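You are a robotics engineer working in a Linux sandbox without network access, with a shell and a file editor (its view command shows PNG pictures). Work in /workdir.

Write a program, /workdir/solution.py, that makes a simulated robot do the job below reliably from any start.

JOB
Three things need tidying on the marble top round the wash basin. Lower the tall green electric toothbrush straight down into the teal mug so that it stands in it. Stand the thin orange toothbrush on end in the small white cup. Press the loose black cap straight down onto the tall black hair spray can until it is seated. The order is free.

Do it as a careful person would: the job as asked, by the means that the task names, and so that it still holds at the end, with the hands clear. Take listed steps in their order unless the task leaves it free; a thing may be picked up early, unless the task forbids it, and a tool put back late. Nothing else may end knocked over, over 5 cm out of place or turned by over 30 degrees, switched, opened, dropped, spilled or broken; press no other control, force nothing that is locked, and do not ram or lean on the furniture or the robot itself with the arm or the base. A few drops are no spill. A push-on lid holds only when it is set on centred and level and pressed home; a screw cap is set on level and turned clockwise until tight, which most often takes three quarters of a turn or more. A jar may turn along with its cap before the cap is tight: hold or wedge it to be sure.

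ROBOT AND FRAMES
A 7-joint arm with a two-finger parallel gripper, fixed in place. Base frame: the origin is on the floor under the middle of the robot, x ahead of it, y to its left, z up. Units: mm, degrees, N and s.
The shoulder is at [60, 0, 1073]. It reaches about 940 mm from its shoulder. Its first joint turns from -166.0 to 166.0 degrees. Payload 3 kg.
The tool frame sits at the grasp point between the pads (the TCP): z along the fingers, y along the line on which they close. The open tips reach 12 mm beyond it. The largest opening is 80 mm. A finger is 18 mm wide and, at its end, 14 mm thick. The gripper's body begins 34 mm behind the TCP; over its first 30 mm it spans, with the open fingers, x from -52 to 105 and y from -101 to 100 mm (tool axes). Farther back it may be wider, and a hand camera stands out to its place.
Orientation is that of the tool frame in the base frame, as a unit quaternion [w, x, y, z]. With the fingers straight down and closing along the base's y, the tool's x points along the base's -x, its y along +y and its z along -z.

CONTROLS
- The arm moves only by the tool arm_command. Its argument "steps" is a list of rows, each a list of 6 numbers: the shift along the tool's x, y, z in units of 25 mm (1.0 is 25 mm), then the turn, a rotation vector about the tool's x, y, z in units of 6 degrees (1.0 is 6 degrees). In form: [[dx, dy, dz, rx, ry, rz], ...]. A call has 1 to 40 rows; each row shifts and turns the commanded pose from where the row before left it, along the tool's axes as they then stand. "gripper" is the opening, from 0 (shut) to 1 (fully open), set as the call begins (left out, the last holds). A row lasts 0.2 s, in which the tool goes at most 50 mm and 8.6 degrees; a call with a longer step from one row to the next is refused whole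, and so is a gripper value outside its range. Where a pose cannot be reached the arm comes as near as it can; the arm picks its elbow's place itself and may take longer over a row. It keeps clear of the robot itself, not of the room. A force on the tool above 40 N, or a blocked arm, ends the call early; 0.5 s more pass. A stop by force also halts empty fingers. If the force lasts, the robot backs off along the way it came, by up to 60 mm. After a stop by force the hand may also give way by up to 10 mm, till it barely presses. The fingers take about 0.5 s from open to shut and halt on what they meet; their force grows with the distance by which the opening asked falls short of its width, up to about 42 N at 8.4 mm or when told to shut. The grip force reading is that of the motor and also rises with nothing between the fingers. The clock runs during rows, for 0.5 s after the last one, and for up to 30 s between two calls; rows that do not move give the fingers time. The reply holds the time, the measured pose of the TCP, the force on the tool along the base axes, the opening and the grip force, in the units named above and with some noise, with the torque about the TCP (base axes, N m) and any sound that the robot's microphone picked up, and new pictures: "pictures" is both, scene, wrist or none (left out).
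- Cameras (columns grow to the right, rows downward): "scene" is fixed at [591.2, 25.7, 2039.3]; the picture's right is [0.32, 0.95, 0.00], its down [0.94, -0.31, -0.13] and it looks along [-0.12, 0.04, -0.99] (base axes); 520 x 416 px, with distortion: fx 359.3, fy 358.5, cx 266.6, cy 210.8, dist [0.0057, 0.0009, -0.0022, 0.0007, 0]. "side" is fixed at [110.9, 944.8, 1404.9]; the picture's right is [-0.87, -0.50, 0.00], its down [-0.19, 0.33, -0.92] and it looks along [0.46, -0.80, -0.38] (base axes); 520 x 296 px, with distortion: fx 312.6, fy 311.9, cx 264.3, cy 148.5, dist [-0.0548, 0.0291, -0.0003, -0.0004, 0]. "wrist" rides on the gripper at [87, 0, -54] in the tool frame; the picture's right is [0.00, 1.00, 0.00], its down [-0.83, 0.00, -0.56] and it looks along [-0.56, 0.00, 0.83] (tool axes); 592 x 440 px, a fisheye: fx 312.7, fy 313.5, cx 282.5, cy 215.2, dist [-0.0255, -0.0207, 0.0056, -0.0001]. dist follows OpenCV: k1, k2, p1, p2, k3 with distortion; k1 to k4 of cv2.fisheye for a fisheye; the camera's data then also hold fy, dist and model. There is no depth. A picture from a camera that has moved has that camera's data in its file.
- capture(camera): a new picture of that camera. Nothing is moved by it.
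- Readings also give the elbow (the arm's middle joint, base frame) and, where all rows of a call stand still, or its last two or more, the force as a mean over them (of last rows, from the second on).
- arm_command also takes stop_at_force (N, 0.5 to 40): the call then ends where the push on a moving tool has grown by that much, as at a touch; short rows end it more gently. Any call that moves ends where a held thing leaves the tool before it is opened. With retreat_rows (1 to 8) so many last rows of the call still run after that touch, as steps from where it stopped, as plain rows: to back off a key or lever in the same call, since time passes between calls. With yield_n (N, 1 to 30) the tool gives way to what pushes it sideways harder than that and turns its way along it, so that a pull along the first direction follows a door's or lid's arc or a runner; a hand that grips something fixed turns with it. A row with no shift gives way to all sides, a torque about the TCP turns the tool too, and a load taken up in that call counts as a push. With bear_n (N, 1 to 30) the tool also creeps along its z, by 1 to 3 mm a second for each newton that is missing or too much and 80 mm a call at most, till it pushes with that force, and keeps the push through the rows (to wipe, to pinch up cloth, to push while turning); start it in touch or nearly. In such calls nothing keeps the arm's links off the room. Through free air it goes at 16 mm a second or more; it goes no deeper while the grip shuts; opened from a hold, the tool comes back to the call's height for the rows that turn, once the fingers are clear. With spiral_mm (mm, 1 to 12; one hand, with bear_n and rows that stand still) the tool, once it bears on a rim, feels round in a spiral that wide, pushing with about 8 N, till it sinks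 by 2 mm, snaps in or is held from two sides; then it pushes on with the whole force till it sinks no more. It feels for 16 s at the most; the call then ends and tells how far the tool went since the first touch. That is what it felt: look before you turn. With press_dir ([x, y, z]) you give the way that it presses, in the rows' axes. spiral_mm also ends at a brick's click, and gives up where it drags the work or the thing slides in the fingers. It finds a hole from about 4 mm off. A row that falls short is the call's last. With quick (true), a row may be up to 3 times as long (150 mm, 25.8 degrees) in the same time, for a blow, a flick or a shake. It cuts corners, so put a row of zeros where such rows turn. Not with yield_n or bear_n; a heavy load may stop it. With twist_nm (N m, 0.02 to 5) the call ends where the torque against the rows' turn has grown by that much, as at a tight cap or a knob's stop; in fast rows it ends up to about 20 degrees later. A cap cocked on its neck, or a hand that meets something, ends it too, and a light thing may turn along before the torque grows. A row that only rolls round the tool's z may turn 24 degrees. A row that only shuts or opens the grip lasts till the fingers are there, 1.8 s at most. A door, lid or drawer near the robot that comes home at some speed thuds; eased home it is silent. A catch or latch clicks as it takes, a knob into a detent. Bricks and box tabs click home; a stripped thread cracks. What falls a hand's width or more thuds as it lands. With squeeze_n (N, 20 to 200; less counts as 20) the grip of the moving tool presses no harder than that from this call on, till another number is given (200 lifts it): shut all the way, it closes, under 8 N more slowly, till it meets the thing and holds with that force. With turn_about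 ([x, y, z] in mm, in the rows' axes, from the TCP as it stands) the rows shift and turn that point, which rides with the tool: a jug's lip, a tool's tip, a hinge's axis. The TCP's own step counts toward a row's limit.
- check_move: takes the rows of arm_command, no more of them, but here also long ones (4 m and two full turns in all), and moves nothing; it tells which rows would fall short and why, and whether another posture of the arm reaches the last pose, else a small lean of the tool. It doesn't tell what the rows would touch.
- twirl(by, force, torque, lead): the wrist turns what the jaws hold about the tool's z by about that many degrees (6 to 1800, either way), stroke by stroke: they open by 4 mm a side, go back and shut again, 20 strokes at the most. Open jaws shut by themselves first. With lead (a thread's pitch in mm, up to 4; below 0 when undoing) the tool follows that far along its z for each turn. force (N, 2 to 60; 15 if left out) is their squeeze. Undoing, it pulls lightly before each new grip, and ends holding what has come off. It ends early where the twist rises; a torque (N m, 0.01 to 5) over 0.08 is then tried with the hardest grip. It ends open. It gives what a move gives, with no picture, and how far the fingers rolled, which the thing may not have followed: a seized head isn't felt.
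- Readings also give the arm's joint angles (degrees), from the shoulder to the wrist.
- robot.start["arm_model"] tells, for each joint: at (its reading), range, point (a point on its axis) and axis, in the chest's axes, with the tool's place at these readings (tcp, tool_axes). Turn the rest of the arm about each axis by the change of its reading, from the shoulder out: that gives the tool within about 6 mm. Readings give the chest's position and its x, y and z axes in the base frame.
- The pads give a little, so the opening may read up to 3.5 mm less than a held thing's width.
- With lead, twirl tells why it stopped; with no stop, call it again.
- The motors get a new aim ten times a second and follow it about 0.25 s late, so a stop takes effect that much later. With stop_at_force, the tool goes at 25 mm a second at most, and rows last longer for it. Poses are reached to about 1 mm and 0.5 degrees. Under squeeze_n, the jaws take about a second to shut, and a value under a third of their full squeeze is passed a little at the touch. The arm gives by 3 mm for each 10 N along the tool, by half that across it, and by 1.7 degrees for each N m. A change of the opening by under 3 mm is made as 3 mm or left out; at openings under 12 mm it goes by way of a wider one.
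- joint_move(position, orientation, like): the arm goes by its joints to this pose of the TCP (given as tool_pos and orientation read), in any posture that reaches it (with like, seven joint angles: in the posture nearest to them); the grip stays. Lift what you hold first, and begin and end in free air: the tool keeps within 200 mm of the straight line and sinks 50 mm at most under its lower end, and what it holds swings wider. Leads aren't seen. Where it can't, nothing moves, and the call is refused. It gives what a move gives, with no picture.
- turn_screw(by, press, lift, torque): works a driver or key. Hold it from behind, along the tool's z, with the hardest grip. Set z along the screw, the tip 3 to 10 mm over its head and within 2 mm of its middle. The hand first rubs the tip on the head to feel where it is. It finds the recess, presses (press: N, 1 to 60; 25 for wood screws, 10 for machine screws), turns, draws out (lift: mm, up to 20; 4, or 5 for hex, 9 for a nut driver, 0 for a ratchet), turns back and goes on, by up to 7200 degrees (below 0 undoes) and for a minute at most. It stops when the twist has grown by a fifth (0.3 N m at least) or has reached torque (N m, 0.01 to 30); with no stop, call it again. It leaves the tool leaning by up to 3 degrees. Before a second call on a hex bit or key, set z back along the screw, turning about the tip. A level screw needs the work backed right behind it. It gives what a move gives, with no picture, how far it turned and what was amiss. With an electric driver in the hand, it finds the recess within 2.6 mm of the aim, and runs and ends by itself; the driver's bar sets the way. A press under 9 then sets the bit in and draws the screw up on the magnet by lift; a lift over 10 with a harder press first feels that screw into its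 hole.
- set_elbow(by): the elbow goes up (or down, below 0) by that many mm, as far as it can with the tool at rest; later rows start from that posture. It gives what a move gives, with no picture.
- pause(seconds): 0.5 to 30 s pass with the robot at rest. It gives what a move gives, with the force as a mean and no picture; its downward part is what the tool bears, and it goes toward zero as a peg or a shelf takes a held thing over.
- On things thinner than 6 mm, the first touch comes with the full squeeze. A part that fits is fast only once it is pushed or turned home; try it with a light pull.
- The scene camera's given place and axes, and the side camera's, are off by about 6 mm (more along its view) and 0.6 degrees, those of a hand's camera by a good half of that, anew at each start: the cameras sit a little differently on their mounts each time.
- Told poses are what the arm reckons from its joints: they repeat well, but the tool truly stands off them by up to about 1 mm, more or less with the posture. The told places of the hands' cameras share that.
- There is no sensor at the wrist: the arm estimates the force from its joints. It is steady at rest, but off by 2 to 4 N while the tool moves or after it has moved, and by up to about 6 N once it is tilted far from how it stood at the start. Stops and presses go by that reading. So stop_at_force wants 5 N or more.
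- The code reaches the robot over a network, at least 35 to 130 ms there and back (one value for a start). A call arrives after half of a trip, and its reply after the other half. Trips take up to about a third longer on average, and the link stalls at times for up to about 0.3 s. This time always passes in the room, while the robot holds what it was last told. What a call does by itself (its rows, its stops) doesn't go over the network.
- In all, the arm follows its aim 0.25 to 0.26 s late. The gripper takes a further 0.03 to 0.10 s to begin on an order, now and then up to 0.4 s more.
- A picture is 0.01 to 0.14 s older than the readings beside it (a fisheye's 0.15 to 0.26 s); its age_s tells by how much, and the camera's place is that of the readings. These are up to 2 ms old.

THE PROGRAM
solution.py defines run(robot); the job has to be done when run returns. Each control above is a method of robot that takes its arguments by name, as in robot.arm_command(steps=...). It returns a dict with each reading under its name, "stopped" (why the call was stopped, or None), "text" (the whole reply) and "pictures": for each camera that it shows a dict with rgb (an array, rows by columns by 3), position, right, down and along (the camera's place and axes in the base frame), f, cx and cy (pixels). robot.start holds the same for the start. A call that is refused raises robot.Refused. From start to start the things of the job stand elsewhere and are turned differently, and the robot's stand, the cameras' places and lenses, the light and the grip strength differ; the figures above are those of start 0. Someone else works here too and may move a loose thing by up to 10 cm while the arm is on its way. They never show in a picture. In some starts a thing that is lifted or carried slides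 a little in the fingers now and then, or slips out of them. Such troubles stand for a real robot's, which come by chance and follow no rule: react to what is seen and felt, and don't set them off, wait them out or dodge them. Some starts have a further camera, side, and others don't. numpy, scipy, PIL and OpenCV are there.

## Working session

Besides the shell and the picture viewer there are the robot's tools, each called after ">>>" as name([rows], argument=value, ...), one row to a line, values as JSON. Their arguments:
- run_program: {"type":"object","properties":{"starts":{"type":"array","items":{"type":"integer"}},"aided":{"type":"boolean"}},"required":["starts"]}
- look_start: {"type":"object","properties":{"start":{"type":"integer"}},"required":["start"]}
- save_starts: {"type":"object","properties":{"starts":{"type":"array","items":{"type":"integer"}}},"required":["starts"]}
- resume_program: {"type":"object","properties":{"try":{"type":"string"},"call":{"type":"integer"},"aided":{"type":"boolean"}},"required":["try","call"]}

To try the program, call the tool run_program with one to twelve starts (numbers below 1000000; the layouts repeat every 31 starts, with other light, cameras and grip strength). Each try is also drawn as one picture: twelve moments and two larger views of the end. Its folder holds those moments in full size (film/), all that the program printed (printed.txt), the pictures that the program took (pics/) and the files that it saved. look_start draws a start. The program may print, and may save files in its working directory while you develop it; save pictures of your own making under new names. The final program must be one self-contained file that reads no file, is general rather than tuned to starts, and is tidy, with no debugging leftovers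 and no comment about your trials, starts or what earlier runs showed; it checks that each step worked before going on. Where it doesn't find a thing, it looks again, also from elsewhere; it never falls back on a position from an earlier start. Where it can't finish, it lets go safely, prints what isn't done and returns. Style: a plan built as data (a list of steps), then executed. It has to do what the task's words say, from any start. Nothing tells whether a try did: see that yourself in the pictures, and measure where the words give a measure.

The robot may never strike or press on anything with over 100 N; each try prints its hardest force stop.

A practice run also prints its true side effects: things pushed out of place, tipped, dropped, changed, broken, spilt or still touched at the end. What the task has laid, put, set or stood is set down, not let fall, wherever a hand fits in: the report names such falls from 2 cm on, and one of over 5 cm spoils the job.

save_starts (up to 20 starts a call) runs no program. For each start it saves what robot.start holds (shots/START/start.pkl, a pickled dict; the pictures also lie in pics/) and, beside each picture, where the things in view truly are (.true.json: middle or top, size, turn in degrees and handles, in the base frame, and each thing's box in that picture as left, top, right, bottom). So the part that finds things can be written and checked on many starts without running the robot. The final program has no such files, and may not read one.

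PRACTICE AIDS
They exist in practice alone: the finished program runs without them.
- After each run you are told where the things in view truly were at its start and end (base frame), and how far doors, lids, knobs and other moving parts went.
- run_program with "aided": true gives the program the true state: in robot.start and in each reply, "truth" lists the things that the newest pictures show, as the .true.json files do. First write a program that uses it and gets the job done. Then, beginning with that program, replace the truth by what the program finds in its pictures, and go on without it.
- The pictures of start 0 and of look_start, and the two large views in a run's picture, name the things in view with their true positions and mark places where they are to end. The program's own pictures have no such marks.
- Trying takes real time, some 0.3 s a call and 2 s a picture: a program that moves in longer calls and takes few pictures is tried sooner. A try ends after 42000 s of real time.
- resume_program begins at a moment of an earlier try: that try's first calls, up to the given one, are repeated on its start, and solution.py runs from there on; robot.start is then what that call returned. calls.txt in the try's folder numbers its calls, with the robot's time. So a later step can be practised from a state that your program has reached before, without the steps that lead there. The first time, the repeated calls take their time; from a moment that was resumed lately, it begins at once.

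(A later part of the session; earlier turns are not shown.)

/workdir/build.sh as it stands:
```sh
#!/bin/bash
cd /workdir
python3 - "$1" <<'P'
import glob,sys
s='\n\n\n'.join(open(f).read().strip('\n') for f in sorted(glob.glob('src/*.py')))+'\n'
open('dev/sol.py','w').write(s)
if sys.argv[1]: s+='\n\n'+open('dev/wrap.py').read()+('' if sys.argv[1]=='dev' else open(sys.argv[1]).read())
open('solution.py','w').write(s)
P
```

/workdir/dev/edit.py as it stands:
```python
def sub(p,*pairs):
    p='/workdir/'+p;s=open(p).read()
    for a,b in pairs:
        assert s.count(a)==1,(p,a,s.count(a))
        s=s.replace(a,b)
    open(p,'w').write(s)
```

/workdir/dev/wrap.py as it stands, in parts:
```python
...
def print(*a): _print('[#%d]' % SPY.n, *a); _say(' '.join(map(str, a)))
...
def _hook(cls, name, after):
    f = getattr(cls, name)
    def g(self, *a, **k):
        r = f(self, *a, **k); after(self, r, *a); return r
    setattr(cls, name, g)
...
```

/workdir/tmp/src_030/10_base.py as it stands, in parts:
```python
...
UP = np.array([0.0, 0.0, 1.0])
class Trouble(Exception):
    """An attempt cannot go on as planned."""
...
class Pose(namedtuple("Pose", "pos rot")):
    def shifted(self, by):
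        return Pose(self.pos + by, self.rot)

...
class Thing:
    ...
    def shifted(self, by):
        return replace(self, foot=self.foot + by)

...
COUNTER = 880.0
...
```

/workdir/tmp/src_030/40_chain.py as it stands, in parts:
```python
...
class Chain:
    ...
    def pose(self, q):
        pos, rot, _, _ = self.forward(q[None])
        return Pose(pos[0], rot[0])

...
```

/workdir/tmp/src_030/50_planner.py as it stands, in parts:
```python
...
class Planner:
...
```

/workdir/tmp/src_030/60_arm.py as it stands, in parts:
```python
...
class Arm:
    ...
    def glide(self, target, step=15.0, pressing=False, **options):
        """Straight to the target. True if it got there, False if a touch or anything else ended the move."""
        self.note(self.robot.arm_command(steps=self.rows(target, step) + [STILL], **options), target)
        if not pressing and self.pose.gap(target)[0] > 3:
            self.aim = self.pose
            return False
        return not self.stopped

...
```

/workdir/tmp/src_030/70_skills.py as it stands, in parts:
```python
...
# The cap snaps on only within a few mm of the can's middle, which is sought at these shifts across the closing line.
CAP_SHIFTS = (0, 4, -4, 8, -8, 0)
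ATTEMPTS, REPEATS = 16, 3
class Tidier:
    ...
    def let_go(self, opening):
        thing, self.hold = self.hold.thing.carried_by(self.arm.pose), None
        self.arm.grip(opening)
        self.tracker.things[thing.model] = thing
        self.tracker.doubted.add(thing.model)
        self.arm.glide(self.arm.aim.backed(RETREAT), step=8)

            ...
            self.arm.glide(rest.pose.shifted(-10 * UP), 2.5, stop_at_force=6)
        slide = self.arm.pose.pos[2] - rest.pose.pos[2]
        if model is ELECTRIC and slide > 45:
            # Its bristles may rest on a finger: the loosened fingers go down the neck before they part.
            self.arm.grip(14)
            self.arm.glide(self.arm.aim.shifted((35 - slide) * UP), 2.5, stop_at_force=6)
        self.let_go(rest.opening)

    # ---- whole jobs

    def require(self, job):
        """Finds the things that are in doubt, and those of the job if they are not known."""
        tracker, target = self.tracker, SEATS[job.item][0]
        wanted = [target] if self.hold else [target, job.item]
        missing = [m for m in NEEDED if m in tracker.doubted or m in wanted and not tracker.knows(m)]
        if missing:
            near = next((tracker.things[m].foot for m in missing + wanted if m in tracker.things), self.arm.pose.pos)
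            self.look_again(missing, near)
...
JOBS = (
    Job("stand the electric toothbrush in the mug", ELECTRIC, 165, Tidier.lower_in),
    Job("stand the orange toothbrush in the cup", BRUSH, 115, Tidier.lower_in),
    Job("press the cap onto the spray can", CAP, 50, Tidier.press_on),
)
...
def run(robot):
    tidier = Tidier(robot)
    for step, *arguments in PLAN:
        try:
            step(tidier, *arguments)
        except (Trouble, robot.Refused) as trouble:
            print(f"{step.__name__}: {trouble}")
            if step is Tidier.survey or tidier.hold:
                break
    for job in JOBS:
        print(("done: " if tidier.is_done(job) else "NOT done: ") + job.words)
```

View /workdir/tmp/a.png

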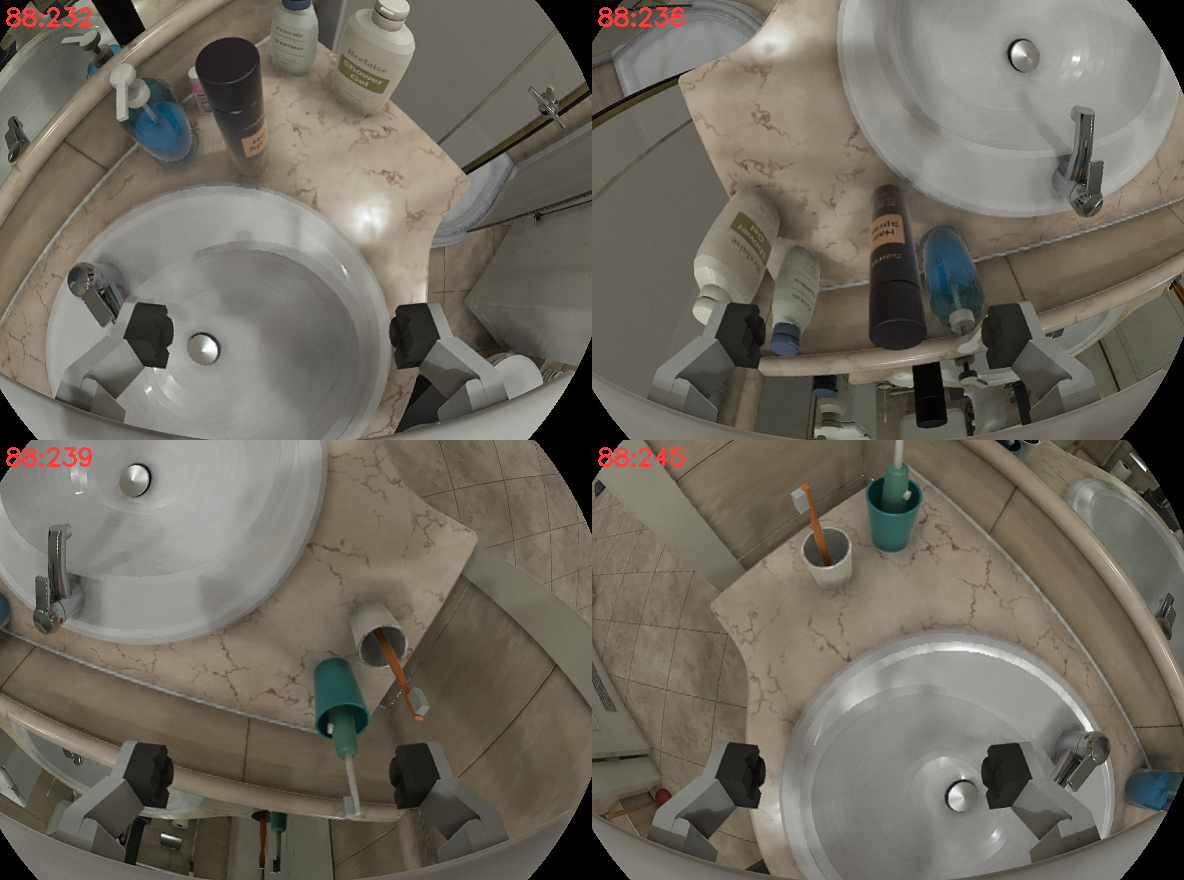

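```bash
cd /workdir && cat > tmp/ed.py <<'E'
import sys; sys.path.insert(0,'dev')
from edit import sub
sub('src/70_skills.py',
('CAP_SHIFTS = (0, 4, -4, 8, -8, 0)','CAP_SHIFTS = (0, 0, 4, -4, 8, -8, 0)'),
('''    # ---- whole jobs
''','''    def put_down_here(self):
        """With no way back, the held thing is lowered straight onto whatever is below it."""
        self.arm.glide(self.arm.aim.shifted((COUNTER - 140 - self.arm.aim.pos[2]) * UP), 5, stop_at_force=6)
        self.let_go(self.rest.opening)

    # ---- whole jobs
'''),
('''        except (Trouble, robot.Refused) as trouble:
            print(f"{step.__name__}: {trouble}")
            if step is Tidier.survey or tidier.hold:
                break
''','''        except Exception as trouble:
            print(f"{step.__name__} failed: {trouble}")
            if step is Tidier.survey:
                break
            if tidier.hold:
                tidier.put_down_here()
'''))
E
python tmp/ed.py && cat > dev/x6.py <<'E'
# no route once the cap is in the hand: the fallback must set it down and carry on
_route = Planner.route
def _blocked(self, start, end, hand, load=None):
    if load and not hasattr(Planner, 'tested'): raise Trouble('no free way for the arm')
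    return _route(self, start, end, hand, load)
Planner.route = _blocked
_pd = Tidier.put_down
def _nopd(self):
    if not hasattr(Planner, 'tested'): raise Trouble('no way back')
    _pd(self)
Tidier.put_down = _nopd
_hook(Tidier, 'put_down_here', lambda s, r: (setattr(Planner, 'tested', 1), print('SET DOWN', s.arm.pose.pos)))
PLAN = [(Tidier.survey,), (Tidier.perform, JOBS[2]), (Tidier.perform, JOBS[2]), (Tidier.rise,)]
E
./build.sh dev/x6.py; awk 'length>120{print FILENAME": "FNR}' src/*.py
```

```text
(no output)
```

>>> run_program(starts=[89], aided=true)

```text
start 89: the program ran to its end; ended at 174 s after 89 calls; force stops 0; side effects: none; picture: runs/031_start89/film.png
truly, at the start (base frame, mm): electric toothbrush middle [672.0, -57.0, 989.0], turned 87.0 degrees; tooth mug top [846.0, -115.0, 884.0], turned 135.0 degrees; toothbrush middle [763.0, -214.0, 889.0], turned 114.0 degrees; rinsing cup top [779.0, -41.0, 884.0], turned 135.0 degrees; hair spray can middle [380.0, -681.0, 979.0], turned -180.0 degrees; rinsing cup middle [779.0, -41.0, 915.0], turned 135.0 degrees; tooth mug middle [846.0, -115.0, 928.0], turned 135.0 degrees; basin tap lever middle [538.0, -404.0, 957.0], turned to -0.0 degrees (shut 0.0, open 28.0)
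truly, at the end (base frame, mm): electric toothbrush middle [672.0, -57.0, 989.0], turned 87.0 degrees; tooth mug top [846.0, -115.0, 884.0], turned 135.0 degrees; toothbrush middle [763.0, -214.0, 889.0], turned 114.0 degrees; rinsing cup top [779.0, -41.0, 884.0], turned 135.0 degrees; hair spray can middle [378.0, -681.0, 979.0], turned -180.0 degrees; shower gel flip cap middle [223.0, -659.0, 1068.0], turned to -0.0 degrees (shut 0.0, open 130.0); hair spray can cap middle [378.0, -681.0, 1070.0], turned 149.0 degrees; soap dispenser pump middle [477.0, -569.0, 1057.0], slid to -0.0 (shut 0.0, open 14.0); shampoo flip cap middle [317.0, -713.0, 1038.0], turned to -0.0 degrees (shut 0.0, open 130.0); shower gel bottle middle [223.0, -659.0, 970.0], turned 147.0 degrees; mini rose water bottle cap middle [438.0, -644.0, 957.0], turned -155.0 degrees; soap dispenser middle [479.0, -578.0, 956.0], turned -165.0 degrees; shampoo bottle middle [317.0, -713.0, 955.0], turned 155.0 degrees; basin tap lever middle [538.0, -404.0, 957.0], turned to -0.0 degrees (shut 0.0, open 28.0); mini rose water bottle middle [438.0, -644.0, 920.0], turned -155.0 degrees; shower wall-side door middle [52.0, -740.0, 1017.0], turned to 31.0 degrees (shut 0.0, open 36.0)
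truly, parts that move: basin tap lever turns from 0 (shut) to 28 (open) degrees: -0 at the start, -0 to -0 on the way, -0 at the end; shower gel flip cap turns from 0 (shut) to 130 (open) degrees: -0 at the start, -0 to -0 on the way, -0 at the end; soap dispenser pump slides from 0 (shut) to 14 (open) mm: -0 at the start, -0 to -0 on the way, -0 at the end; shampoo flip cap turns from 0 (shut) to 130 (open) degrees: -0 at the start, -0 to -0 on the way, -0 at the end; shower wall-side door turns from 0 (shut) to 36 (open) degrees: 31 at the start, 31 to 31 on the way, 31 at the end
[#30] press the cap onto the spray can: no free way for the arm
[#31] press the cap onto the spray can: no free way for the arm
[#32] press the cap onto the spray can: no free way for the arm
[#32] perform failed: no way back
[#35] SET DOWN [ 245.3 -529.5  965.6]
[#89] NOT done: stand the electric toothbrush in the mug
[#89] NOT done: stand the orange toothbrush in the cup
[#89] done: press the cap onto the spray can
cpu 29 s
```

```bash
cd /workdir && ./build.sh && cp -r src tmp/src_032 && cp solution.py tmp/solution_032.py; wc -l solution.py; grep -n "truth\|open(\|pickle\|SPY" solution.py; grep -n -i "start [0-9]\|trial\|run 0\|debug\|todo" solution.py; tail -32 solution.py
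```

```text
1808 solution.py
        if models:
            self.look_again(models, self.tracker.things[models[0]].foot)


JOBS = (
    Job("stand the electric toothbrush in the mug", ELECTRIC, 165, Tidier.lower_in),
    Job("stand the orange toothbrush in the cup", BRUSH, 115, Tidier.lower_in),
    Job("press the cap onto the spray can", CAP, 50, Tidier.press_on),
)
PLAN = [
    (Tidier.survey,),
    *((Tidier.perform, job) for job in JOBS),
    (Tidier.straighten, JOBS[1]),
    (Tidier.review,),
    *((Tidier.perform, job) for job in JOBS),
    (Tidier.rise,),
]


def run(robot):
    tidier = Tidier(robot)
    for step, *arguments in PLAN:
        try:
            step(tidier, *arguments)
        except Exception as trouble:
            print(f"{step.__name__} failed: {trouble}")
            if step is Tidier.survey:
                break
            if tidier.hold:
                tidier.put_down_here()
    for job in JOBS:
        print(("done: " if tidier.is_done(job) else "NOT done: ") + job.words)
```

>>> run_program(starts=[100,101,102,103,104,105,106,107,108,109,110,111], aided=false)

```text
start 100: the program ran to its end; ended at 399 s after 203 calls; force stops 0; side effects: none; picture: runs/032_start100/film.png
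truly, at the start (base frame, mm): electric toothbrush middle [783.0, -127.0, 989.0], turned -177.0 degrees; tooth mug top [897.0, -65.0, 884.0], turned 135.0 degrees; toothbrush middle [849.0, -198.0, 889.0], turned 15.0 degrees; rinsing cup top [829.0, 9.0, 884.0], turned 135.0 degrees; hair spray can middle [414.0, -553.0, 979.0], turned -177.0 degrees; shower gel flip cap middle [274.0, -609.0, 1068.0], turned to -0.0 degrees (shut 0.0, open 130.0); shower gel bottle middle [274.0, -609.0, 970.0], turned 147.0 degrees; shampoo flip cap middle [367.0, -663.0, 1038.0], turned to -0.0 degrees (shut 0.0, open 130.0); soap dispenser pump middle [527.0, -519.0, 1057.0], slid to -0.0 (shut 0.0, open 14.0); hair spray can cap middle [313.0, -507.0, 900.0], turned 135.0 degrees; shower wall-side door middle [88.0, -705.0, 1017.0], turned to 31.0 degrees (shut 0.0, open 36.0)
truly, at the end (base frame, mm): electric toothbrush middle [896.0, -66.0, 993.0], turned -157.0 degrees; tooth mug top [897.0, -65.0, 884.0], turned 135.0 degrees; toothbrush middle [823.0, 18.0, 974.0], turned 40.0 degrees; rinsing cup top [829.0, 9.0, 884.0], turned 135.0 degrees; hair spray can middle [416.0, -552.0, 979.0], turned -177.0 degrees; basin tap lever middle [574.0, -369.0, 957.0], turned to -0.0 degrees (shut 0.0, open 28.0); electric toothbrush button middle [890.0, -51.0, 984.0], slid to -0.0 (shut 0.0, open 2.0); rinsing cup middle [829.0, 9.0, 915.0], turned 135.0 degrees; tooth mug middle [897.0, -65.0, 928.0], turned 135.0 degrees; soap dispenser pump middle [527.0, -519.0, 1057.0], slid to -0.0 (shut 0.0, open 14.0)
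truly, parts that move: shower gel flip cap turns from 0 (shut) to 130 (open) degrees: -0 at the start, -0 to -0 on the way, -0 at the end; shampoo flip cap turns from 0 (shut) to 130 (open) degrees: -0 at the start, -0 to -0 on the way, -0 at the end; soap dispenser pump slides from 0 (shut) to 14 (open) mm: -0 at the start, -0 to -0 on the way, -0 at the end; shower wall-side door turns from 0 (shut) to 36 (open) degrees: 31 at the start, 31 to 31 on the way, 31 at the end; basin tap lever turns from 0 (shut) to 28 (open) degrees: -0 at the start, -0 to -0 on the way, -0 at the end; electric toothbrush button slides from 0 (shut) to 2 (open) mm: -0 at the start, -0 to -0 on the way, -0 at the end; wash room light switch turns from -7 (shut) to 7 (open) degrees: 7 at the start, 7 to 7 on the way, 7 at the end; bathroom light switch turns from -7 (shut) to 7 (open) degrees: 7 at the start, 7 to 7 on the way, 7 at the end
done: stand the electric toothbrush in the mug
done: stand the orange toothbrush in the cup
done: press the cap onto the spray can

start 101: the program ran to its end; ended at 352 s after 176 calls; force stops 0; side effects: none; picture: runs/032_start101/film.png
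truly, at the start (base frame, mm): electric toothbrush middle [560.0, 569.0, 989.0], turned -38.0 degrees; tooth mug top [730.0, 522.0, 884.0], turned 180.0 degrees; toothbrush middle [630.0, 428.0, 889.0], turned 180.0 degrees; rinsing cup top [630.0, 527.0, 884.0], turned 180.0 degrees; hair spray can middle [671.0, -123.0, 979.0], turned 66.0 degrees; electric toothbrush button middle [550.0, 556.0, 980.0], slid to -0.0 (shut 0.0, open 2.0)
truly, at the end (base frame, mm): electric toothbrush middle [730.0, 523.0, 993.0], turned -37.0 degrees; toothbrush middle [616.0, 526.0, 974.0], turned -55.0 degrees; rinsing cup top [630.0, 527.0, 884.0], turned -180.0 degrees; hair spray can middle [671.0, -123.0, 979.0], turned 65.0 degrees; electric toothbrush button middle [720.0, 510.0, 984.0], slid to -0.0 (shut 0.0, open 2.0); rinsing cup middle [630.0, 527.0, 915.0], turned -180.0 degrees; basin tap lever middle [716.0, 145.0, 957.0], turned to -0.0 degrees (shut 0.0, open 28.0); tooth mug middle [730.0, 522.0, 928.0], turned -180.0 degrees
truly, parts that move: electric toothbrush button slides from 0 (shut) to 2 (open) mm: -0 at the start, -0 to -0 on the way, -0 at the end; soap dispenser pump slides from 0 (shut) to 14 (open) mm: -0 at the start, -0 to -0 on the way, -0 at the end; shower gel flip cap turns from 0 (shut) to 130 (open) degrees: -0 at the start, -0 to -0 on the way, -0 at the end; shampoo flip cap turns from 0 (shut) to 130 (open) degrees: -0 at the start, -0 to -0 on the way, -0 at the end; basin tap lever turns from 0 (shut) to 28 (open) degrees: -0 at the start, -0 to -0 on the way, -0 at the end; shower wall-side door turns from 0 (shut) to 36 (open) degrees: 31 at the start, 31 to 31 on the way, 31 at the end; vanity first door turns from 0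 (shut) to 88 (open) degrees: 0 at the start, 0 to 0 on the way, 0 at the end; vanity second door turns from 0 (shut) to 88 (open) degrees: 0 at the start, 0 to 0 on the way, 0 at the end
done: stand the electric toothbrush in the mug
done: stand the orange toothbrush in the cup
done: press the cap onto the spray can

start 102: the program ran to its end; ended at 358 s after 177 calls; force stops 0; side effects: none; picture: runs/032_start102/film.png
truly, at the start (base frame, mm): electric toothbrush middle [451.0, 476.0, 989.0], turned -63.0 degrees; tooth mug top [680.0, 592.0, 884.0], turned 180.0 degrees; toothbrush middle [706.0, 443.0, 889.0], turned 124.0 degrees; rinsing cup top [580.0, 597.0, 884.0], turned -180.0 degrees; hair spray can middle [700.0, -123.0, 979.0], turned -82.0 degrees; basin tap lever middle [666.0, 145.0, 957.0], turned to -0.0 degrees (shut 0.0, open 28.0); electric toothbrush button middle [436.0, 468.0, 980.0], slid to -0.0 (shut 0.0, open 2.0); soap dispenser pump middle [739.0, 10.0, 1057.0], slid to -0.0 (shut 0.0, open 14.0)
truly, at the end (base frame, mm): electric toothbrush middle [681.0, 593.0, 993.0], turned -125.0 degrees; tooth mug top [680.0, 592.0, 884.0], turned -180.0 degrees; toothbrush middle [578.0, 587.0, 974.0], turned -10.0 degrees; rinsing cup top [580.0, 597.0, 884.0], turned -180.0 degrees; hair spray can middle [701.0, -122.0, 979.0], turned -82.0 degrees; basin tap lever middle [666.0, 145.0, 957.0], turned to -0.0 degrees (shut 0.0, open 28.0); electric toothbrush button middle [667.0, 603.0, 984.0], slid to -0.0 (shut 0.0, open 2.0); rinsing cup middle [580.0, 597.0, 915.0], turned -180.0 degrees; tooth mug middle [680.0, 592.0, 928.0], turned -180.0 degrees; soap dispenser pump middle [739.0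, 10.0, 1057.0], slid to -0.0 (shut 0.0, open 14.0)
truly, parts that move: basin tap lever turns from 0 (shut) to 28 (open) degrees: -0 at the start, -0 to -0 on the way, -0 at the end; electric toothbrush button slides from 0 (shut) to 2 (open) mm: -0 at the start, -0 to -0 on the way, -0 at the end; soap dispenser pump slides from 0 (shut) to 14 (open) mm: -0 at the start, -0 to -0 on the way, -0 at the end; shower gel flip cap turns from 0 (shut) to 130 (open) degrees: -0 at the start, -0 to -0 on the way, -0 at the end; shampoo flip cap turns from 0 (shut) to 130 (open) degrees: -0 at the start, -0 to -0 on the way, -0 at the end; shower wall-side door turns from 0 (shut) to 36 (open) degrees: 31 at the start, 31 to 31 on the way, 31 at the end
done: stand the electric toothbrush in the mug
done: stand the orange toothbrush in the cup
done: press the cap onto the spray can

start 103: the program ran to its end; ended at 332 s after 171 calls; force stops 0; side effects: none; picture: runs/032_start103/film.png
truly, at the start (base frame, mm): electric toothbrush middle [470.0, 542.0, 989.0], turned 72.0 degrees; tooth mug top [680.0, 595.0, 884.0], turned 180.0 degrees; toothbrush middle [685.0, 483.0, 889.0], turned -40.0 degrees; rinsing cup top [580.0, 600.0, 884.0], turned -180.0 degrees; hair spray can middle [677.0, -88.0, 979.0], turned -165.0 degrees; basin tap lever middle [666.0, 145.0, 957.0], turned to -0.0 degrees (shut 0.0, open 28.0)
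truly, at the end (base frame, mm): electric toothbrush middle [683.0, 595.0, 993.0], turned 34.0 degrees; tooth mug top [680.0, 595.0, 884.0], turned 180.0 degrees; toothbrush middle [568.0, 600.0, 974.0], turned 80.0 degrees; rinsing cup top [580.0, 600.0, 884.0], turned 180.0 degrees; hair spray can middle [676.0, -89.0, 979.0], turned -165.0 degrees; basin tap lever middle [666.0, 145.0, 957.0], turned to -0.0 degrees (shut 0.0, open 28.0); electric toothbrush button middle [692.0, 582.0, 984.0], slid to -0.0 (shut 0.0, open 2.0); rinsing cup middle [580.0, 600.0, 915.0], turned 180.0 degrees; tooth mug middle [680.0, 595.0, 928.0], turned 180.0 degrees; soap dispenser pump middle [739.0, 13.0, 1057.0], slid to -0.0 (shut 0.0, open 14.0)
truly, parts that move: basin tap lever turns from 0 (shut) to 28 (open) degrees: -0 at the start, -0 to -0 on the way, -0 at the end; shower gel flip cap turns from 0 (shut) to 130 (open) degrees: -0 at the start, -0 to -0 on the way, -0 at the end; soap dispenser pump slides from 0 (shut) to 14 (open) mm: -0 at the start, -0 to -0 on the way, -0 at the end; shampoo flip cap turns from 0 (shut) to 130 (open) degrees: -0 at the start, -0 to -0 on the way, -0 at the end; shower wall-side door turns from 0 (shut) to 36 (open) degrees: 31 at the start, 31 to 31 on the way, 31 at the end; electric toothbrush button slides from 0 (shut) to 2 (open) mm: -0 at the start, -0 to -0 on the way, -0 at the end; vanity first door turns from 0 (shut) to 88 (open) degrees: 0 at the start, 0 to 0 on the way, 0 at the end
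done: stand the electric toothbrush in the mug
done: stand the orange toothbrush in the cup
done: press the cap onto the spray can

start 104: the program ran to its end; ended at 373 s after 179 calls; force stops 0; side effects: none; picture: runs/032_start104/film.png
truly, at the start (base frame, mm): electric toothbrush middle [448.0, 639.0, 989.0], turned 105.0 degrees; tooth mug top [680.0, 636.0, 884.0], turned 180.0 degrees; toothbrush middle [658.0, 497.0, 889.0], turned 163.0 degrees; rinsing cup top [580.0, 641.0, 884.0], turned -180.0 degrees; hair spray can middle [750.0, -94.0, 979.0], turned -135.0 degrees; basin tap lever middle [666.0, 195.0, 957.0], turned to -0.0 degrees (shut 0.0, open 28.0); soap dispenser pump middle [739.0, 54.0, 1057.0], slid to -0.0 (shut 0.0, open 14.0)
truly, at the end (base frame, mm): electric toothbrush middle [682.0, 637.0, 993.0], turned 67.0 degrees; tooth mug top [680.0, 636.0, 884.0], turned -180.0 degrees; toothbrush middle [569.0, 640.0, 974.0], turned -38.0 degrees; rinsing cup top [580.0, 641.0, 884.0], turned 180.0 degrees; hair spray can middle [750.0, -94.0, 979.0], turned -135.0 degrees; basin tap lever middle [666.0, 195.0, 957.0], turned to -0.0 degrees (shut 0.0, open 28.0); electric toothbrush button middle [697.0, 631.0, 984.0], slid to -0.0 (shut 0.0, open 2.0); rinsing cup middle [580.0, 641.0, 915.0], turned 180.0 degrees; tooth mug middle [680.0, 636.0, 928.0], turned -180.0 degrees; soap dispenser pump middle [739.0, 54.0, 1057.0], slid to -0.0 (shut 0.0, open 14.0)
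truly, parts that move: basin tap lever turns from 0 (shut) to 28 (open) degrees: -0 at the start, -0 to -0 on the way, -0 at the end; soap dispenser pump slides from 0 (shut) to 14 (open) mm: -0 at the start, -0 to -0 on the way, -0 at the end; shower gel flip cap turns from 0 (shut) to 130 (open) degrees: -0 at the start, -0 to -0 on the way, -0 at the end; shampoo flip cap turns from 0 (shut) to 130 (open) degrees: -0 at the start, -0 to -0 on the way, -0 at the end; shower wall-side door turns from 0 (shut) to 36 (open) degrees: 31 at the start, 31 to 31 on the way, 31 at the end; electric toothbrush button slides from 0 (shut) to 2 (open) mm: -0 at the start, -0 to -0 on the way, -0 at the end
done: stand the electric toothbrush in the mug
done: stand the orange toothbrush in the cup
done: press the cap onto the spray can

start 105: the program ran to its end; ended at 401 s after 188 calls; force stops 0; side effects: none; picture: runs/032_start105/film.png
truly, at the start (base frame, mm): electric toothbrush middle [600.0, 525.0, 989.0], turned 177.0 degrees; tooth mug top [680.0, 581.0, 884.0], turned 180.0 degrees; toothbrush middle [640.0, 444.0, 889.0], turned -4.0 degrees; rinsing cup top [580.0, 586.0, 884.0], turned -180.0 degrees; hair spray can middle [655.0, -129.0, 979.0], turned 145.0 degrees; shower gel flip cap middle [624.0, -244.0, 1068.0], turned to -0.0 degrees (shut 0.0, open 130.0); shampoo flip cap middle [728.0, -216.0, 1038.0], turned to -0.0 degrees (shut 0.0, open 130.0); soap dispenser pump middle [739.0, -1.0, 1057.0], slid to -0.0 (shut 0.0, open 14.0); shower gel bottle middle [624.0, -244.0, 970.0], turned -168.0 degrees; hair spray can cap middle [580.0, -144.0, 900.0], turned 180.0 degrees; shampoo bottle middle [728.0, -216.0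, 955.0], turned -160.0 degrees; shower wall-side door middle [560.0, -436.0, 1017.0], turned to 31.0 degrees (shut 0.0, open 36.0); mini rose water bottle cap middle [765.0, -82.0, 957.0], turned -110.0 degrees; soap dispenser middle [748.0, -6.0, 956.0], turned -120.0 degrees; mini rose water bottle middle [765.0, -82.0, 920.0], turned -110.0 degrees
truly, at the end (base frame, mm): electric toothbrush middle [681.0, 582.0, 993.0], turned 163.0 degrees; tooth mug top [680.0, 581.0, 884.0], turned 180.0 degrees; toothbrush middle [569.0, 585.0, 974.0], turned 0.0 degrees; rinsing cup top [580.0, 586.0, 884.0], turned -180.0 degrees; hair spray can middle [655.0, -129.0, 979.0], turned 144.0 degrees; basin tap lever middle [666.0, 145.0, 957.0], turned to -0.0 degrees (shut 0.0, open 28.0); rinsing cup middle [580.0, 586.0, 915.0], turned -180.0 degrees; tooth mug middle [680.0, 581.0, 928.0], turned 180.0 degrees; soap dispenser pump middle [739.0, -1.0, 1057.0], slid to -0.0 (shut 0.0, open 14.0)
truly, parts that move: shower gel flip cap turns from 0 (shut) to 130 (open) degrees: -0 at the start, -0 to -0 on the way, -0 at the end; shampoo flip cap turns from 0 (shut) to 130 (open) degrees: -0 at the start, -0 to -0 on the way, -0 at the end; soap dispenser pump slides from 0 (shut) to 14 (open) mm: -0 at the start, -0 to -0 on the way, -0 at the end; shower wall-side door turns from 0 (shut) to 36 (open) degrees: 31 at the start, 31 to 31 on the way, 31 at the end; basin tap lever turns from 0 (shut) to 28 (open) degrees: -0 at the start, -0 to -0 on the way, -0 at the end; vanity first door turns from 0 (shut) to 88 (open) degrees: 0 at the start, 0 to 0 on the way, 0 at the end; vanity second door turns from 0 (shut) to 88 (open) degrees: 0 at the start, 0 to 0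 on the way, 0 at the end
stand the orange toothbrush in the cup: the orange toothbrush is no longer where it was
done: stand the electric toothbrush in the mug
done: stand the orange toothbrush in the cup
done: press the cap onto the spray can

start 106: the program ran to its end; ended at 380 s after 188 calls; force stops 0; side effects: none; picture: runs/032_start106/film.png
truly, at the start (base frame, mm): electric toothbrush middle [468.0, 460.0, 989.0], turned -74.0 degrees; tooth mug top [662.0, 505.0, 884.0], turned 180.0 degrees; toothbrush middle [674.0, 395.0, 889.0], turned 152.0 degrees; rinsing cup top [562.0, 510.0, 884.0], turned -180.0 degrees; hair spray can middle [646.0, -177.0, 979.0], turned 17.0 degrees; basin tap lever middle [666.0, 95.0, 957.0], turned to -0.0 degrees (shut 0.0, open 28.0); electric toothbrush button middle [452.0, 456.0, 980.0], slid to -0.0 (shut 0.0, open 2.0); soap dispenser pump middle [721.0, -77.0, 1057.0], slid to -0.0 (shut 0.0, open 14.0)
truly, at the end (base frame, mm): electric toothbrush middle [663.0, 506.0, 993.0], turned -104.0 degrees; tooth mug top [662.0, 505.0, 884.0], turned 180.0 degrees; toothbrush middle [551.0, 512.0, 974.0], turned 169.0 degrees; rinsing cup top [562.0, 510.0, 884.0], turned 180.0 degrees; hair spray can middle [644.0, -176.0, 979.0], turned 17.0 degrees; electric toothbrush button middle [647.0, 510.0, 984.0], slid to -0.0 (shut 0.0, open 2.0); basin tap lever middle [666.0, 95.0, 957.0], turned to -0.0 degrees (shut 0.0, open 28.0); rinsing cup middle [562.0, 510.0, 915.0], turned 180.0 degrees; tooth mug middle [662.0, 505.0, 928.0], turned 180.0 degrees
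truly, parts that move: basin tap lever turns from 0 (shut) to 28 (open) degrees: -0 at the start, -0 to -0 on the way, -0 at the end; electric toothbrush button slides from 0 (shut) to 2 (open) mm: -0 at the start, -0 to -0 on the way, -0 at the end; soap dispenser pump slides from 0 (shut) to 14 (open) mm: -0 at the start, -0 to -0 on the way, -0 at the end; shower gel flip cap turns from 0 (shut) to 130 (open) degrees: -0 at the start, -0 to -0 on the way, -0 at the end; shampoo flip cap turns from 0 (shut) to 130 (open) degrees: -0 at the start, -0 to -0 on the way, -0 at the end; shower wall-side door turns from 0 (shut) to 36 (open) degrees: 31 at the start, 31 to 31 on the way, 31 at the end
done: stand the electric toothbrush in the mug
done: stand the orange toothbrush in the cup
done: press the cap onto the spray can

start 107: the program ran to its end; ended at 347 s after 173 calls; force stops 0; side effects: none; picture: runs/032_start107/film.png
truly, at the start (base frame, mm): electric toothbrush middle [444.0, 550.0, 989.0], turned -92.0 degrees; toothbrush middle [640.0, 478.0, 889.0], turned -166.0 degrees; rinsing cup top [580.0, 587.0, 884.0], turned 180.0 degrees; hair spray can middle [646.0, -160.0, 979.0], turned 83.0 degrees; electric toothbrush button middle [428.0, 550.0, 980.0], slid to -0.0 (shut 0.0, open 2.0)
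truly, at the end (base frame, mm): electric toothbrush middle [678.0, 580.0, 993.0], turned -130.0 degrees; tooth mug top [680.0, 582.0, 884.0], turned 180.0 degrees; toothbrush middle [569.0, 586.0, 974.0], turned 58.0 degrees; rinsing cup top [580.0, 587.0, 884.0], turned 180.0 degrees; hair spray can middle [646.0, -162.0, 979.0], turned 83.0 degrees; basin tap lever middle [666.0, 145.0, 957.0], turned to -0.0 degrees (shut 0.0, open 28.0); electric toothbrush button middle [666.0, 591.0, 984.0], slid to -0.0 (shut 0.0, open 2.0); rinsing cup middle [580.0, 587.0, 915.0], turned 180.0 degrees; tooth mug middle [680.0, 582.0, 928.0], turned 180.0 degrees; soap dispenser pump middle [739.0, 0.0, 1057.0], slid to -0.0 (shut 0.0, open 14.0)
truly, parts that move: electric toothbrush button slides from 0 (shut) to 2 (open) mm: -0 at the start, -0 to -0 on the way, -0 at the end; shower gel flip cap turns from 0 (shut) to 130 (open) degrees: -0 at the start, -0 to -0 on the way, -0 at the end; soap dispenser pump slides from 0 (shut) to 14 (open) mm: -0 at the start, -0 to -0 on the way, -0 at the end; shampoo flip cap turns from 0 (shut) to 130 (open) degrees: -0 at the start, -0 to -0 on the way, -0 at the end; basin tap lever turns from 0 (shut) to 28 (open) degrees: -0 at the start, -0 to -0 on the way, -0 at the end; shower wall-side door turns from 0 (shut) to 36 (open) degrees: 31 at the start, 31 to 31 on the way, 31 at the end; vanity first door turns from 0 (shut) to 88 (open) degrees: 0 at the start, 0 to 0 on the way, 0 at the end
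done: stand the electric toothbrush in the mug
done: stand the orange toothbrush in the cup
done: press the cap onto the spray can

start 108: the program ran to its end; ended at 487 s after 246 calls; force stops 0; side effects: none; picture: runs/032_start108/film.png
truly, at the start (base frame, mm): electric toothbrush middle [461.0, 343.0, 989.0], turned -39.0 degrees; tooth mug top [680.0, 495.0, 884.0], turned 180.0 degrees; toothbrush middle [679.0, 370.0, 889.0], turned 12.0 degrees; rinsing cup top [580.0, 500.0, 884.0], turned -180.0 degrees; hair spray can middle [750.0, -235.0, 979.0], turned -135.0 degrees; rinsing cup middle [580.0, 500.0, 915.0], turned -180.0 degrees
truly, at the end (base frame, mm): electric toothbrush middle [682.0, 496.0, 993.0], turned -65.0 degrees; tooth mug top [680.0, 495.0, 884.0], turned 180.0 degrees; toothbrush middle [570.0, 504.0, 974.0], turned 166.0 degrees; rinsing cup top [580.0, 500.0, 884.0], turned 180.0 degrees; hair spray can middle [750.0, -235.0, 979.0], turned -134.0 degrees; basin tap lever middle [666.0, 45.0, 957.0], turned to -0.0 degrees (shut 0.0, open 28.0); electric toothbrush button middle [668.0, 489.0, 984.0], slid to -0.0 (shut 0.0, open 2.0); rinsing cup middle [580.0, 500.0, 915.0], turned 180.0 degrees; tooth mug middle [680.0, 495.0, 928.0], turned 180.0 degrees; soap dispenser pump middle [739.0, -87.0, 1057.0], slid to -0.0 (shut 0.0, open 14.0)
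truly, parts that move: shower gel flip cap turns from 0 (shut) to 130 (open) degrees: -0 at the start, -0 to -0 on the way, -0 at the end; soap dispenser pump slides from 0 (shut) to 14 (open) mm: -0 at the start, -0 to -0 on the way, -0 at the end; shampoo flip cap turns from 0 (shut) to 130 (open) degrees: -0 at the start, -0 to -0 on the way, -0 at the end; basin tap lever turns from 0 (shut) to 28 (open) degrees: -0 at the start, -0 to -0 on the way, -0 at the end; shower wall-side door turns from 0 (shut) to 36 (open) degrees: 31 at the start, 31 to 31 on the way, 31 at the end; electric toothbrush button slides from 0 (shut) to 2 (open) mm: -0 at the start, -0 to -0 on the way, -0 at the end; vanity first door turns from 0 (shut) to 88 (open) degrees: 0 at the start, 0 to 0 on the way, 0 at the end; vanity second door turns from 0 (shut) to 88 (open) degrees: 0 at the start, 0 to 0 on the way, 0 at the end
stand the orange toothbrush in the cup: something is in the hand's way
stand the orange toothbrush in the cup: the orange toothbrush slipped out of the fingers
stand the orange toothbrush in the cup: the orange toothbrush has shifted in the fingers
done: stand the electric toothbrush in the mug
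done: stand the orange toothbrush in the cup
done: press the cap onto the spray can

start 109: the program ran to its end; ended at 388 s after 195 calls; force stops 0; side effects: none; picture: runs/032_start109/film.png
truly, at the start (base frame, mm): electric toothbrush middle [817.0, 136.0, 989.0], turned 116.0 degrees; toothbrush middle [812.0, -76.0, 889.0], turned 115.0 degrees; rinsing cup top [831.0, 32.0, 884.0], turned 135.0 degrees; hair spray can middle [431.0, -608.0, 979.0], turned -180.0 degrees
truly, at the end (base frame, mm): electric toothbrush middle [898.0, -43.0, 993.0], turned 95.0 degrees; toothbrush middle [823.0, 41.0, 974.0], turned -164.0 degrees; rinsing cup top [831.0, 32.0, 884.0], turned 135.0 degrees; hair spray can middle [430.0, -608.0, 979.0], turned -180.0 degrees; basin tap lever middle [609.0, -333.0, 957.0], turned to -0.0 degrees (shut 0.0, open 28.0); rinsing cup middle [831.0, 32.0, 915.0], turned 135.0 degrees; tooth mug middle [898.0, -42.0, 928.0], turned 135.0 degrees
truly, parts that move: shower gel flip cap turns from 0 (shut) to 130 (open) degrees: -0 at the start, -0 to -0 on the way, -0 at the end; soap dispenser pump slides from 0 (shut) to 14 (open) mm: -0 at the start, -0 to -0 on the way, -0 at the end; shampoo flip cap turns from 0 (shut) to 130 (open) degrees: -0 at the start, -0 to -0 on the way, -0 at the end; basin tap lever turns from 0 (shut) to 28 (open) degrees: -0 at the start, -0 to -0 on the way, -0 at the end; shower wall-side door turns from 0 (shut) to 36 (open) degrees: 31 at the start, 31 to 31 on the way, 31 at the end
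stand the orange toothbrush in the cup: the orange toothbrush is no longer where it was
done: stand the electric toothbrush in the mug
done: stand the orange toothbrush in the cup
done: press the cap onto the spray can

start 110: the program ran to its end; ended at 279 s after 147 calls; force stops 0; side effects: none; picture: runs/032_start110/film.png
truly, at the start (base frame, mm): electric toothbrush middle [441.0, 622.0, 989.0], turned -84.0 degrees; tooth mug top [680.0, 592.0, 884.0], turned 180.0 degrees; toothbrush middle [531.0, 533.0, 889.0], turned 177.0 degrees; rinsing cup top [580.0, 597.0, 884.0], turned 180.0 degrees; hair spray can middle [683.0, -129.0, 979.0], turned -88.0 degrees; basin tap lever middle [666.0, 195.0, 957.0], turned to -0.0 degrees (shut 0.0, open 28.0); electric toothbrush button middle [425.0, 620.0, 980.0], slid to -0.0 (shut 0.0, open 2.0)
truly, at the end (base frame, mm): electric toothbrush middle [679.0, 593.0, 993.0], turned -122.0 degrees; tooth mug top [680.0, 592.0, 884.0], turned -180.0 degrees; toothbrush middle [570.0, 593.0, 974.0], turned -55.0 degrees; rinsing cup top [580.0, 597.0, 884.0], turned 180.0 degrees; hair spray can middle [683.0, -128.0, 979.0], turned -88.0 degrees; electric toothbrush button middle [665.0, 602.0, 984.0], slid to -0.0 (shut 0.0, open 2.0); rinsing cup middle [580.0, 597.0, 915.0], turned 180.0 degrees; basin tap lever middle [666.0, 195.0, 957.0], turned to -0.0 degrees (shut 0.0, open 28.0); tooth mug middle [680.0, 592.0, 928.0], turned -180.0 degrees
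truly, parts that move: basin tap lever turns from 0 (shut) to 28 (open) degrees: -0 at the start, -0 to -0 on the way, -0 at the end; electric toothbrush button slides from 0 (shut) to 2 (open) mm: -0 at the start, -0 to -0 on the way, -0 at the end; shower gel flip cap turns from 0 (shut) to 130 (open) degrees: -0 at the start, -0 to -0 on the way, -0 at the end; soap dispenser pump slides from 0 (shut) to 14 (open) mm: -0 at the start, -0 to -0 on the way, -0 at the end; shampoo flip cap turns from 0 (shut) to 130 (open) degrees: -0 at the start, -0 to -0 on the way, -0 at the end; shower wall-side door turns from 0 (shut) to 36 (open) degrees: 31 at the start, 31 to 31 on the way, 31 at the end; extractor fan switch turns from -7 (shut) to 7 (open) degrees: -7 at the start, -7 to -7 on the way, -7 at the end; water heater switch turns from -7 (shut) to 7 (open) degrees: -7 at the start, -7 to -7 on the way, -7 at the end
done: stand the electric toothbrush in the mug
done: stand the orange toothbrush in the cup
done: press the cap onto the spray can

start 111: the program ran to its end; ended at 445 s after 220 calls; force stops 0; side effects: none; picture: runs/032_start111/film.png
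truly, at the start (base frame, mm): electric toothbrush middle [453.0, 577.0, 989.0], turned -61.0 degrees; tooth mug top [680.0, 583.0, 884.0], turned 180.0 degrees; toothbrush middle [462.0, 473.0, 889.0], turned 13.0 degrees; rinsing cup top [580.0, 588.0, 884.0], turned 180.0 degrees; hair spray can middle [723.0, -299.0, 979.0], turned 92.0 degrees; soap dispenser pump middle [739.0, 1.0, 1057.0], slid to -0.0 (shut 0.0, open 14.0); shower gel flip cap middle [624.0, -242.0, 1068.0], turned to -0.0 degrees (shut 0.0, open 130.0); basin tap lever middle [666.0, 145.0, 957.0], turned to -0.0 degrees (shut 0.0, open 28.0); hair spray can cap middle [580.0, -142.0, 900.0], turned 180.0 degrees; shower gel bottle middle [624.0, -242.0, 970.0], turned -168.0 degrees; soap dispenser middle [748.0, -4.0, 956.0], turned -120.0 degrees; shampoo flip cap middle [728.0, -214.0, 1038.0], turned to -0.0 degrees (shut 0.0, open 130.0)
truly, at the end (base frame, mm): electric toothbrush middle [683.0, 582.0, 993.0], turned -61.0 degrees; tooth mug top [680.0, 583.0, 884.0], turned 180.0 degrees; toothbrush middle [569.0, 589.0, 974.0], turned -175.0 degrees; rinsing cup top [580.0, 588.0, 884.0], turned 180.0 degrees; hair spray can middle [723.0, -299.0, 979.0], turned 92.0 degrees; basin tap lever middle [666.0, 145.0, 957.0], turned to -0.0 degrees (shut 0.0, open 28.0); electric toothbrush button middle [668.0, 574.0, 984.0], slid to -0.0 (shut 0.0, open 2.0); rinsing cup middle [580.0, 588.0, 915.0], turned 180.0 degrees; tooth mug middle [680.0, 583.0, 928.0], turned 180.0 degrees; soap dispenser pump middle [739.0, 1.0, 1057.0], slid to -0.0 (shut 0.0, open 14.0)
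truly, parts that move: soap dispenser pump slides from 0 (shut) to 14 (open) mm: -0 at the start, -0 to -0 on the way, -0 at the end; shower gel flip cap turns from 0 (shut) to 130 (open) degrees: -0 at the start, -0 to -0 on the way, -0 at the end; basin tap lever turns from 0 (shut) to 28 (open) degrees: -0 at the start, -0 to -0 on the way, -0 at the end; shampoo flip cap turns from 0 (shut) to 130 (open) degrees: -0 at the start, -0 to -0 on the way, -0 at the end; shower wall-side door turns from 0 (shut) to 36 (open) degrees: 31 at the start, 31 to 31 on the way, 31 at the end; electric toothbrush button slides from 0 (shut) to 2 (open) mm: -0 at the start, -0 to -0 on the way, -0 at the end; vanity first door turns from 0 (shut) to 88 (open) degrees: 0 at the start, 0 to 0 on the way, 0 at the end; vanity second door turns from 0 (shut) to 88 (open) degrees: 0 at the start, 0 to 0 on the way, 0 at the end
stand the orange toothbrush in the cup: the orange toothbrush is no longer where it was
done: stand the electric toothbrush in the mug
done: stand the orange toothbrush in the cup
done: press the cap onto the spray can
```

```bash
cd /workdir && cmp solution.py tmp/solution_032.py && echo "solution.py unchanged since run 032"; ls runs/032_start108; ls runs/032_start108/pics | tail -12 | tr '\n' ' '; head -5 runs/032_start108/calls.txt | cut -c1-250; grep -ci snap runs/032_start1*/calls.txt
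```

```text
solution.py unchanged since run 032
calls.txt
film
film.png
pics
printed.txt
solution.py
248_wrist.json 248_wrist.png 250_wrist.json 250_wrist.png 269_wrist.json 269_wrist.png 273_wrist.json 273_wrist.png 277_wrist.json 277_wrist.png 283_wrist.json 283_wrist.png 1 1.6 s arm_command
2 3.5 s joint_move
3 4.5 s arm_command
4 7.1 s joint_move
5 8.0 s arm_command
runs/032_start100/calls.txt:0
runs/032_start101/calls.txt:0
runs/032_start102/calls.txt:0
runs/032_start103/calls.txt:0
runs/032_start104/calls.txt:0
runs/032_start105/calls.txt:0
runs/032_start106/calls.txt:0
runs/032_start107/calls.txt:0
runs/032_start108/calls.txt:0
runs/032_start109/calls.txt:0
runs/032_start110/calls.txt:0
runs/032_start111/calls.txt:0
```

```bash
cd /workdir && cmp solution.py tmp/solution_032.py && echo same; ls runs | grep 032; ls runs/032_start100 runs/032_start100/pics | head -80; for s in 108; do cat runs/032_start$s/printed.txt; done
```

```text
same
032_start100
032_start101
032_start102
032_start103
032_start104
032_start105
032_start106
032_start107
032_start108
032_start109
032_start110
032_start111
runs/032_start100:
calls.txt
film
film.png
pics
printed.txt
solution.py

runs/032_start100/pics:
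000_scene.json
000_scene.png
000_side.json
000_side.png
000_wrist.json
000_wrist.png
005_wrist.json
005_wrist.png
007_wrist.json
007_wrist.png
012_wrist.json
012_wrist.png
016_wrist.json
016_wrist.png
023_wrist.json
023_wrist.png
031_wrist.json
031_wrist.png
033_wrist.json
033_wrist.png
036_wrist.json
036_wrist.png
039_wrist.json
039_wrist.png
041_wrist.json
041_wrist.png
045_wrist.json
045_wrist.png
048_wrist.json
048_wrist.png
050_wrist.json
050_wrist.png
066_wrist.json
066_wrist.png
073_wrist.json
073_wrist.png
078_wrist.json
078_wrist.png
081_wrist.json
081_wrist.png
083_wrist.json
083_wrist.png
097_wrist.json
097_wrist.png
104_wrist.json
104_wrist.png
109_wrist.json
109_wrist.png
111_wrist.json
111_wrist.png
113_wrist.json
113_wrist.png
127_wrist.json
127_wrist.png
134_wrist.json
134_wrist.png
140_wrist.json
140_wrist.png
142_wrist.json
142_wrist.png
145_wrist.json
145_wrist.png
147_wrist.json
147_wrist.png
149_wrist.json
149_wrist.png
157_wrist.json
157_wrist.png
160_wrist.json
160_wrist.png
162_wrist.json
stand the orange toothbrush in the cup: something is in the hand's way
stand the orange toothbrush in the cup: the orange toothbrush slipped out of the fingers
stand the orange toothbrush in the cup: the orange toothbrush has shifted in the fingers
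done: stand the electric toothbrush in the mug
done: stand the orange toothbrush in the cup
done: press the cap onto the spray can
```

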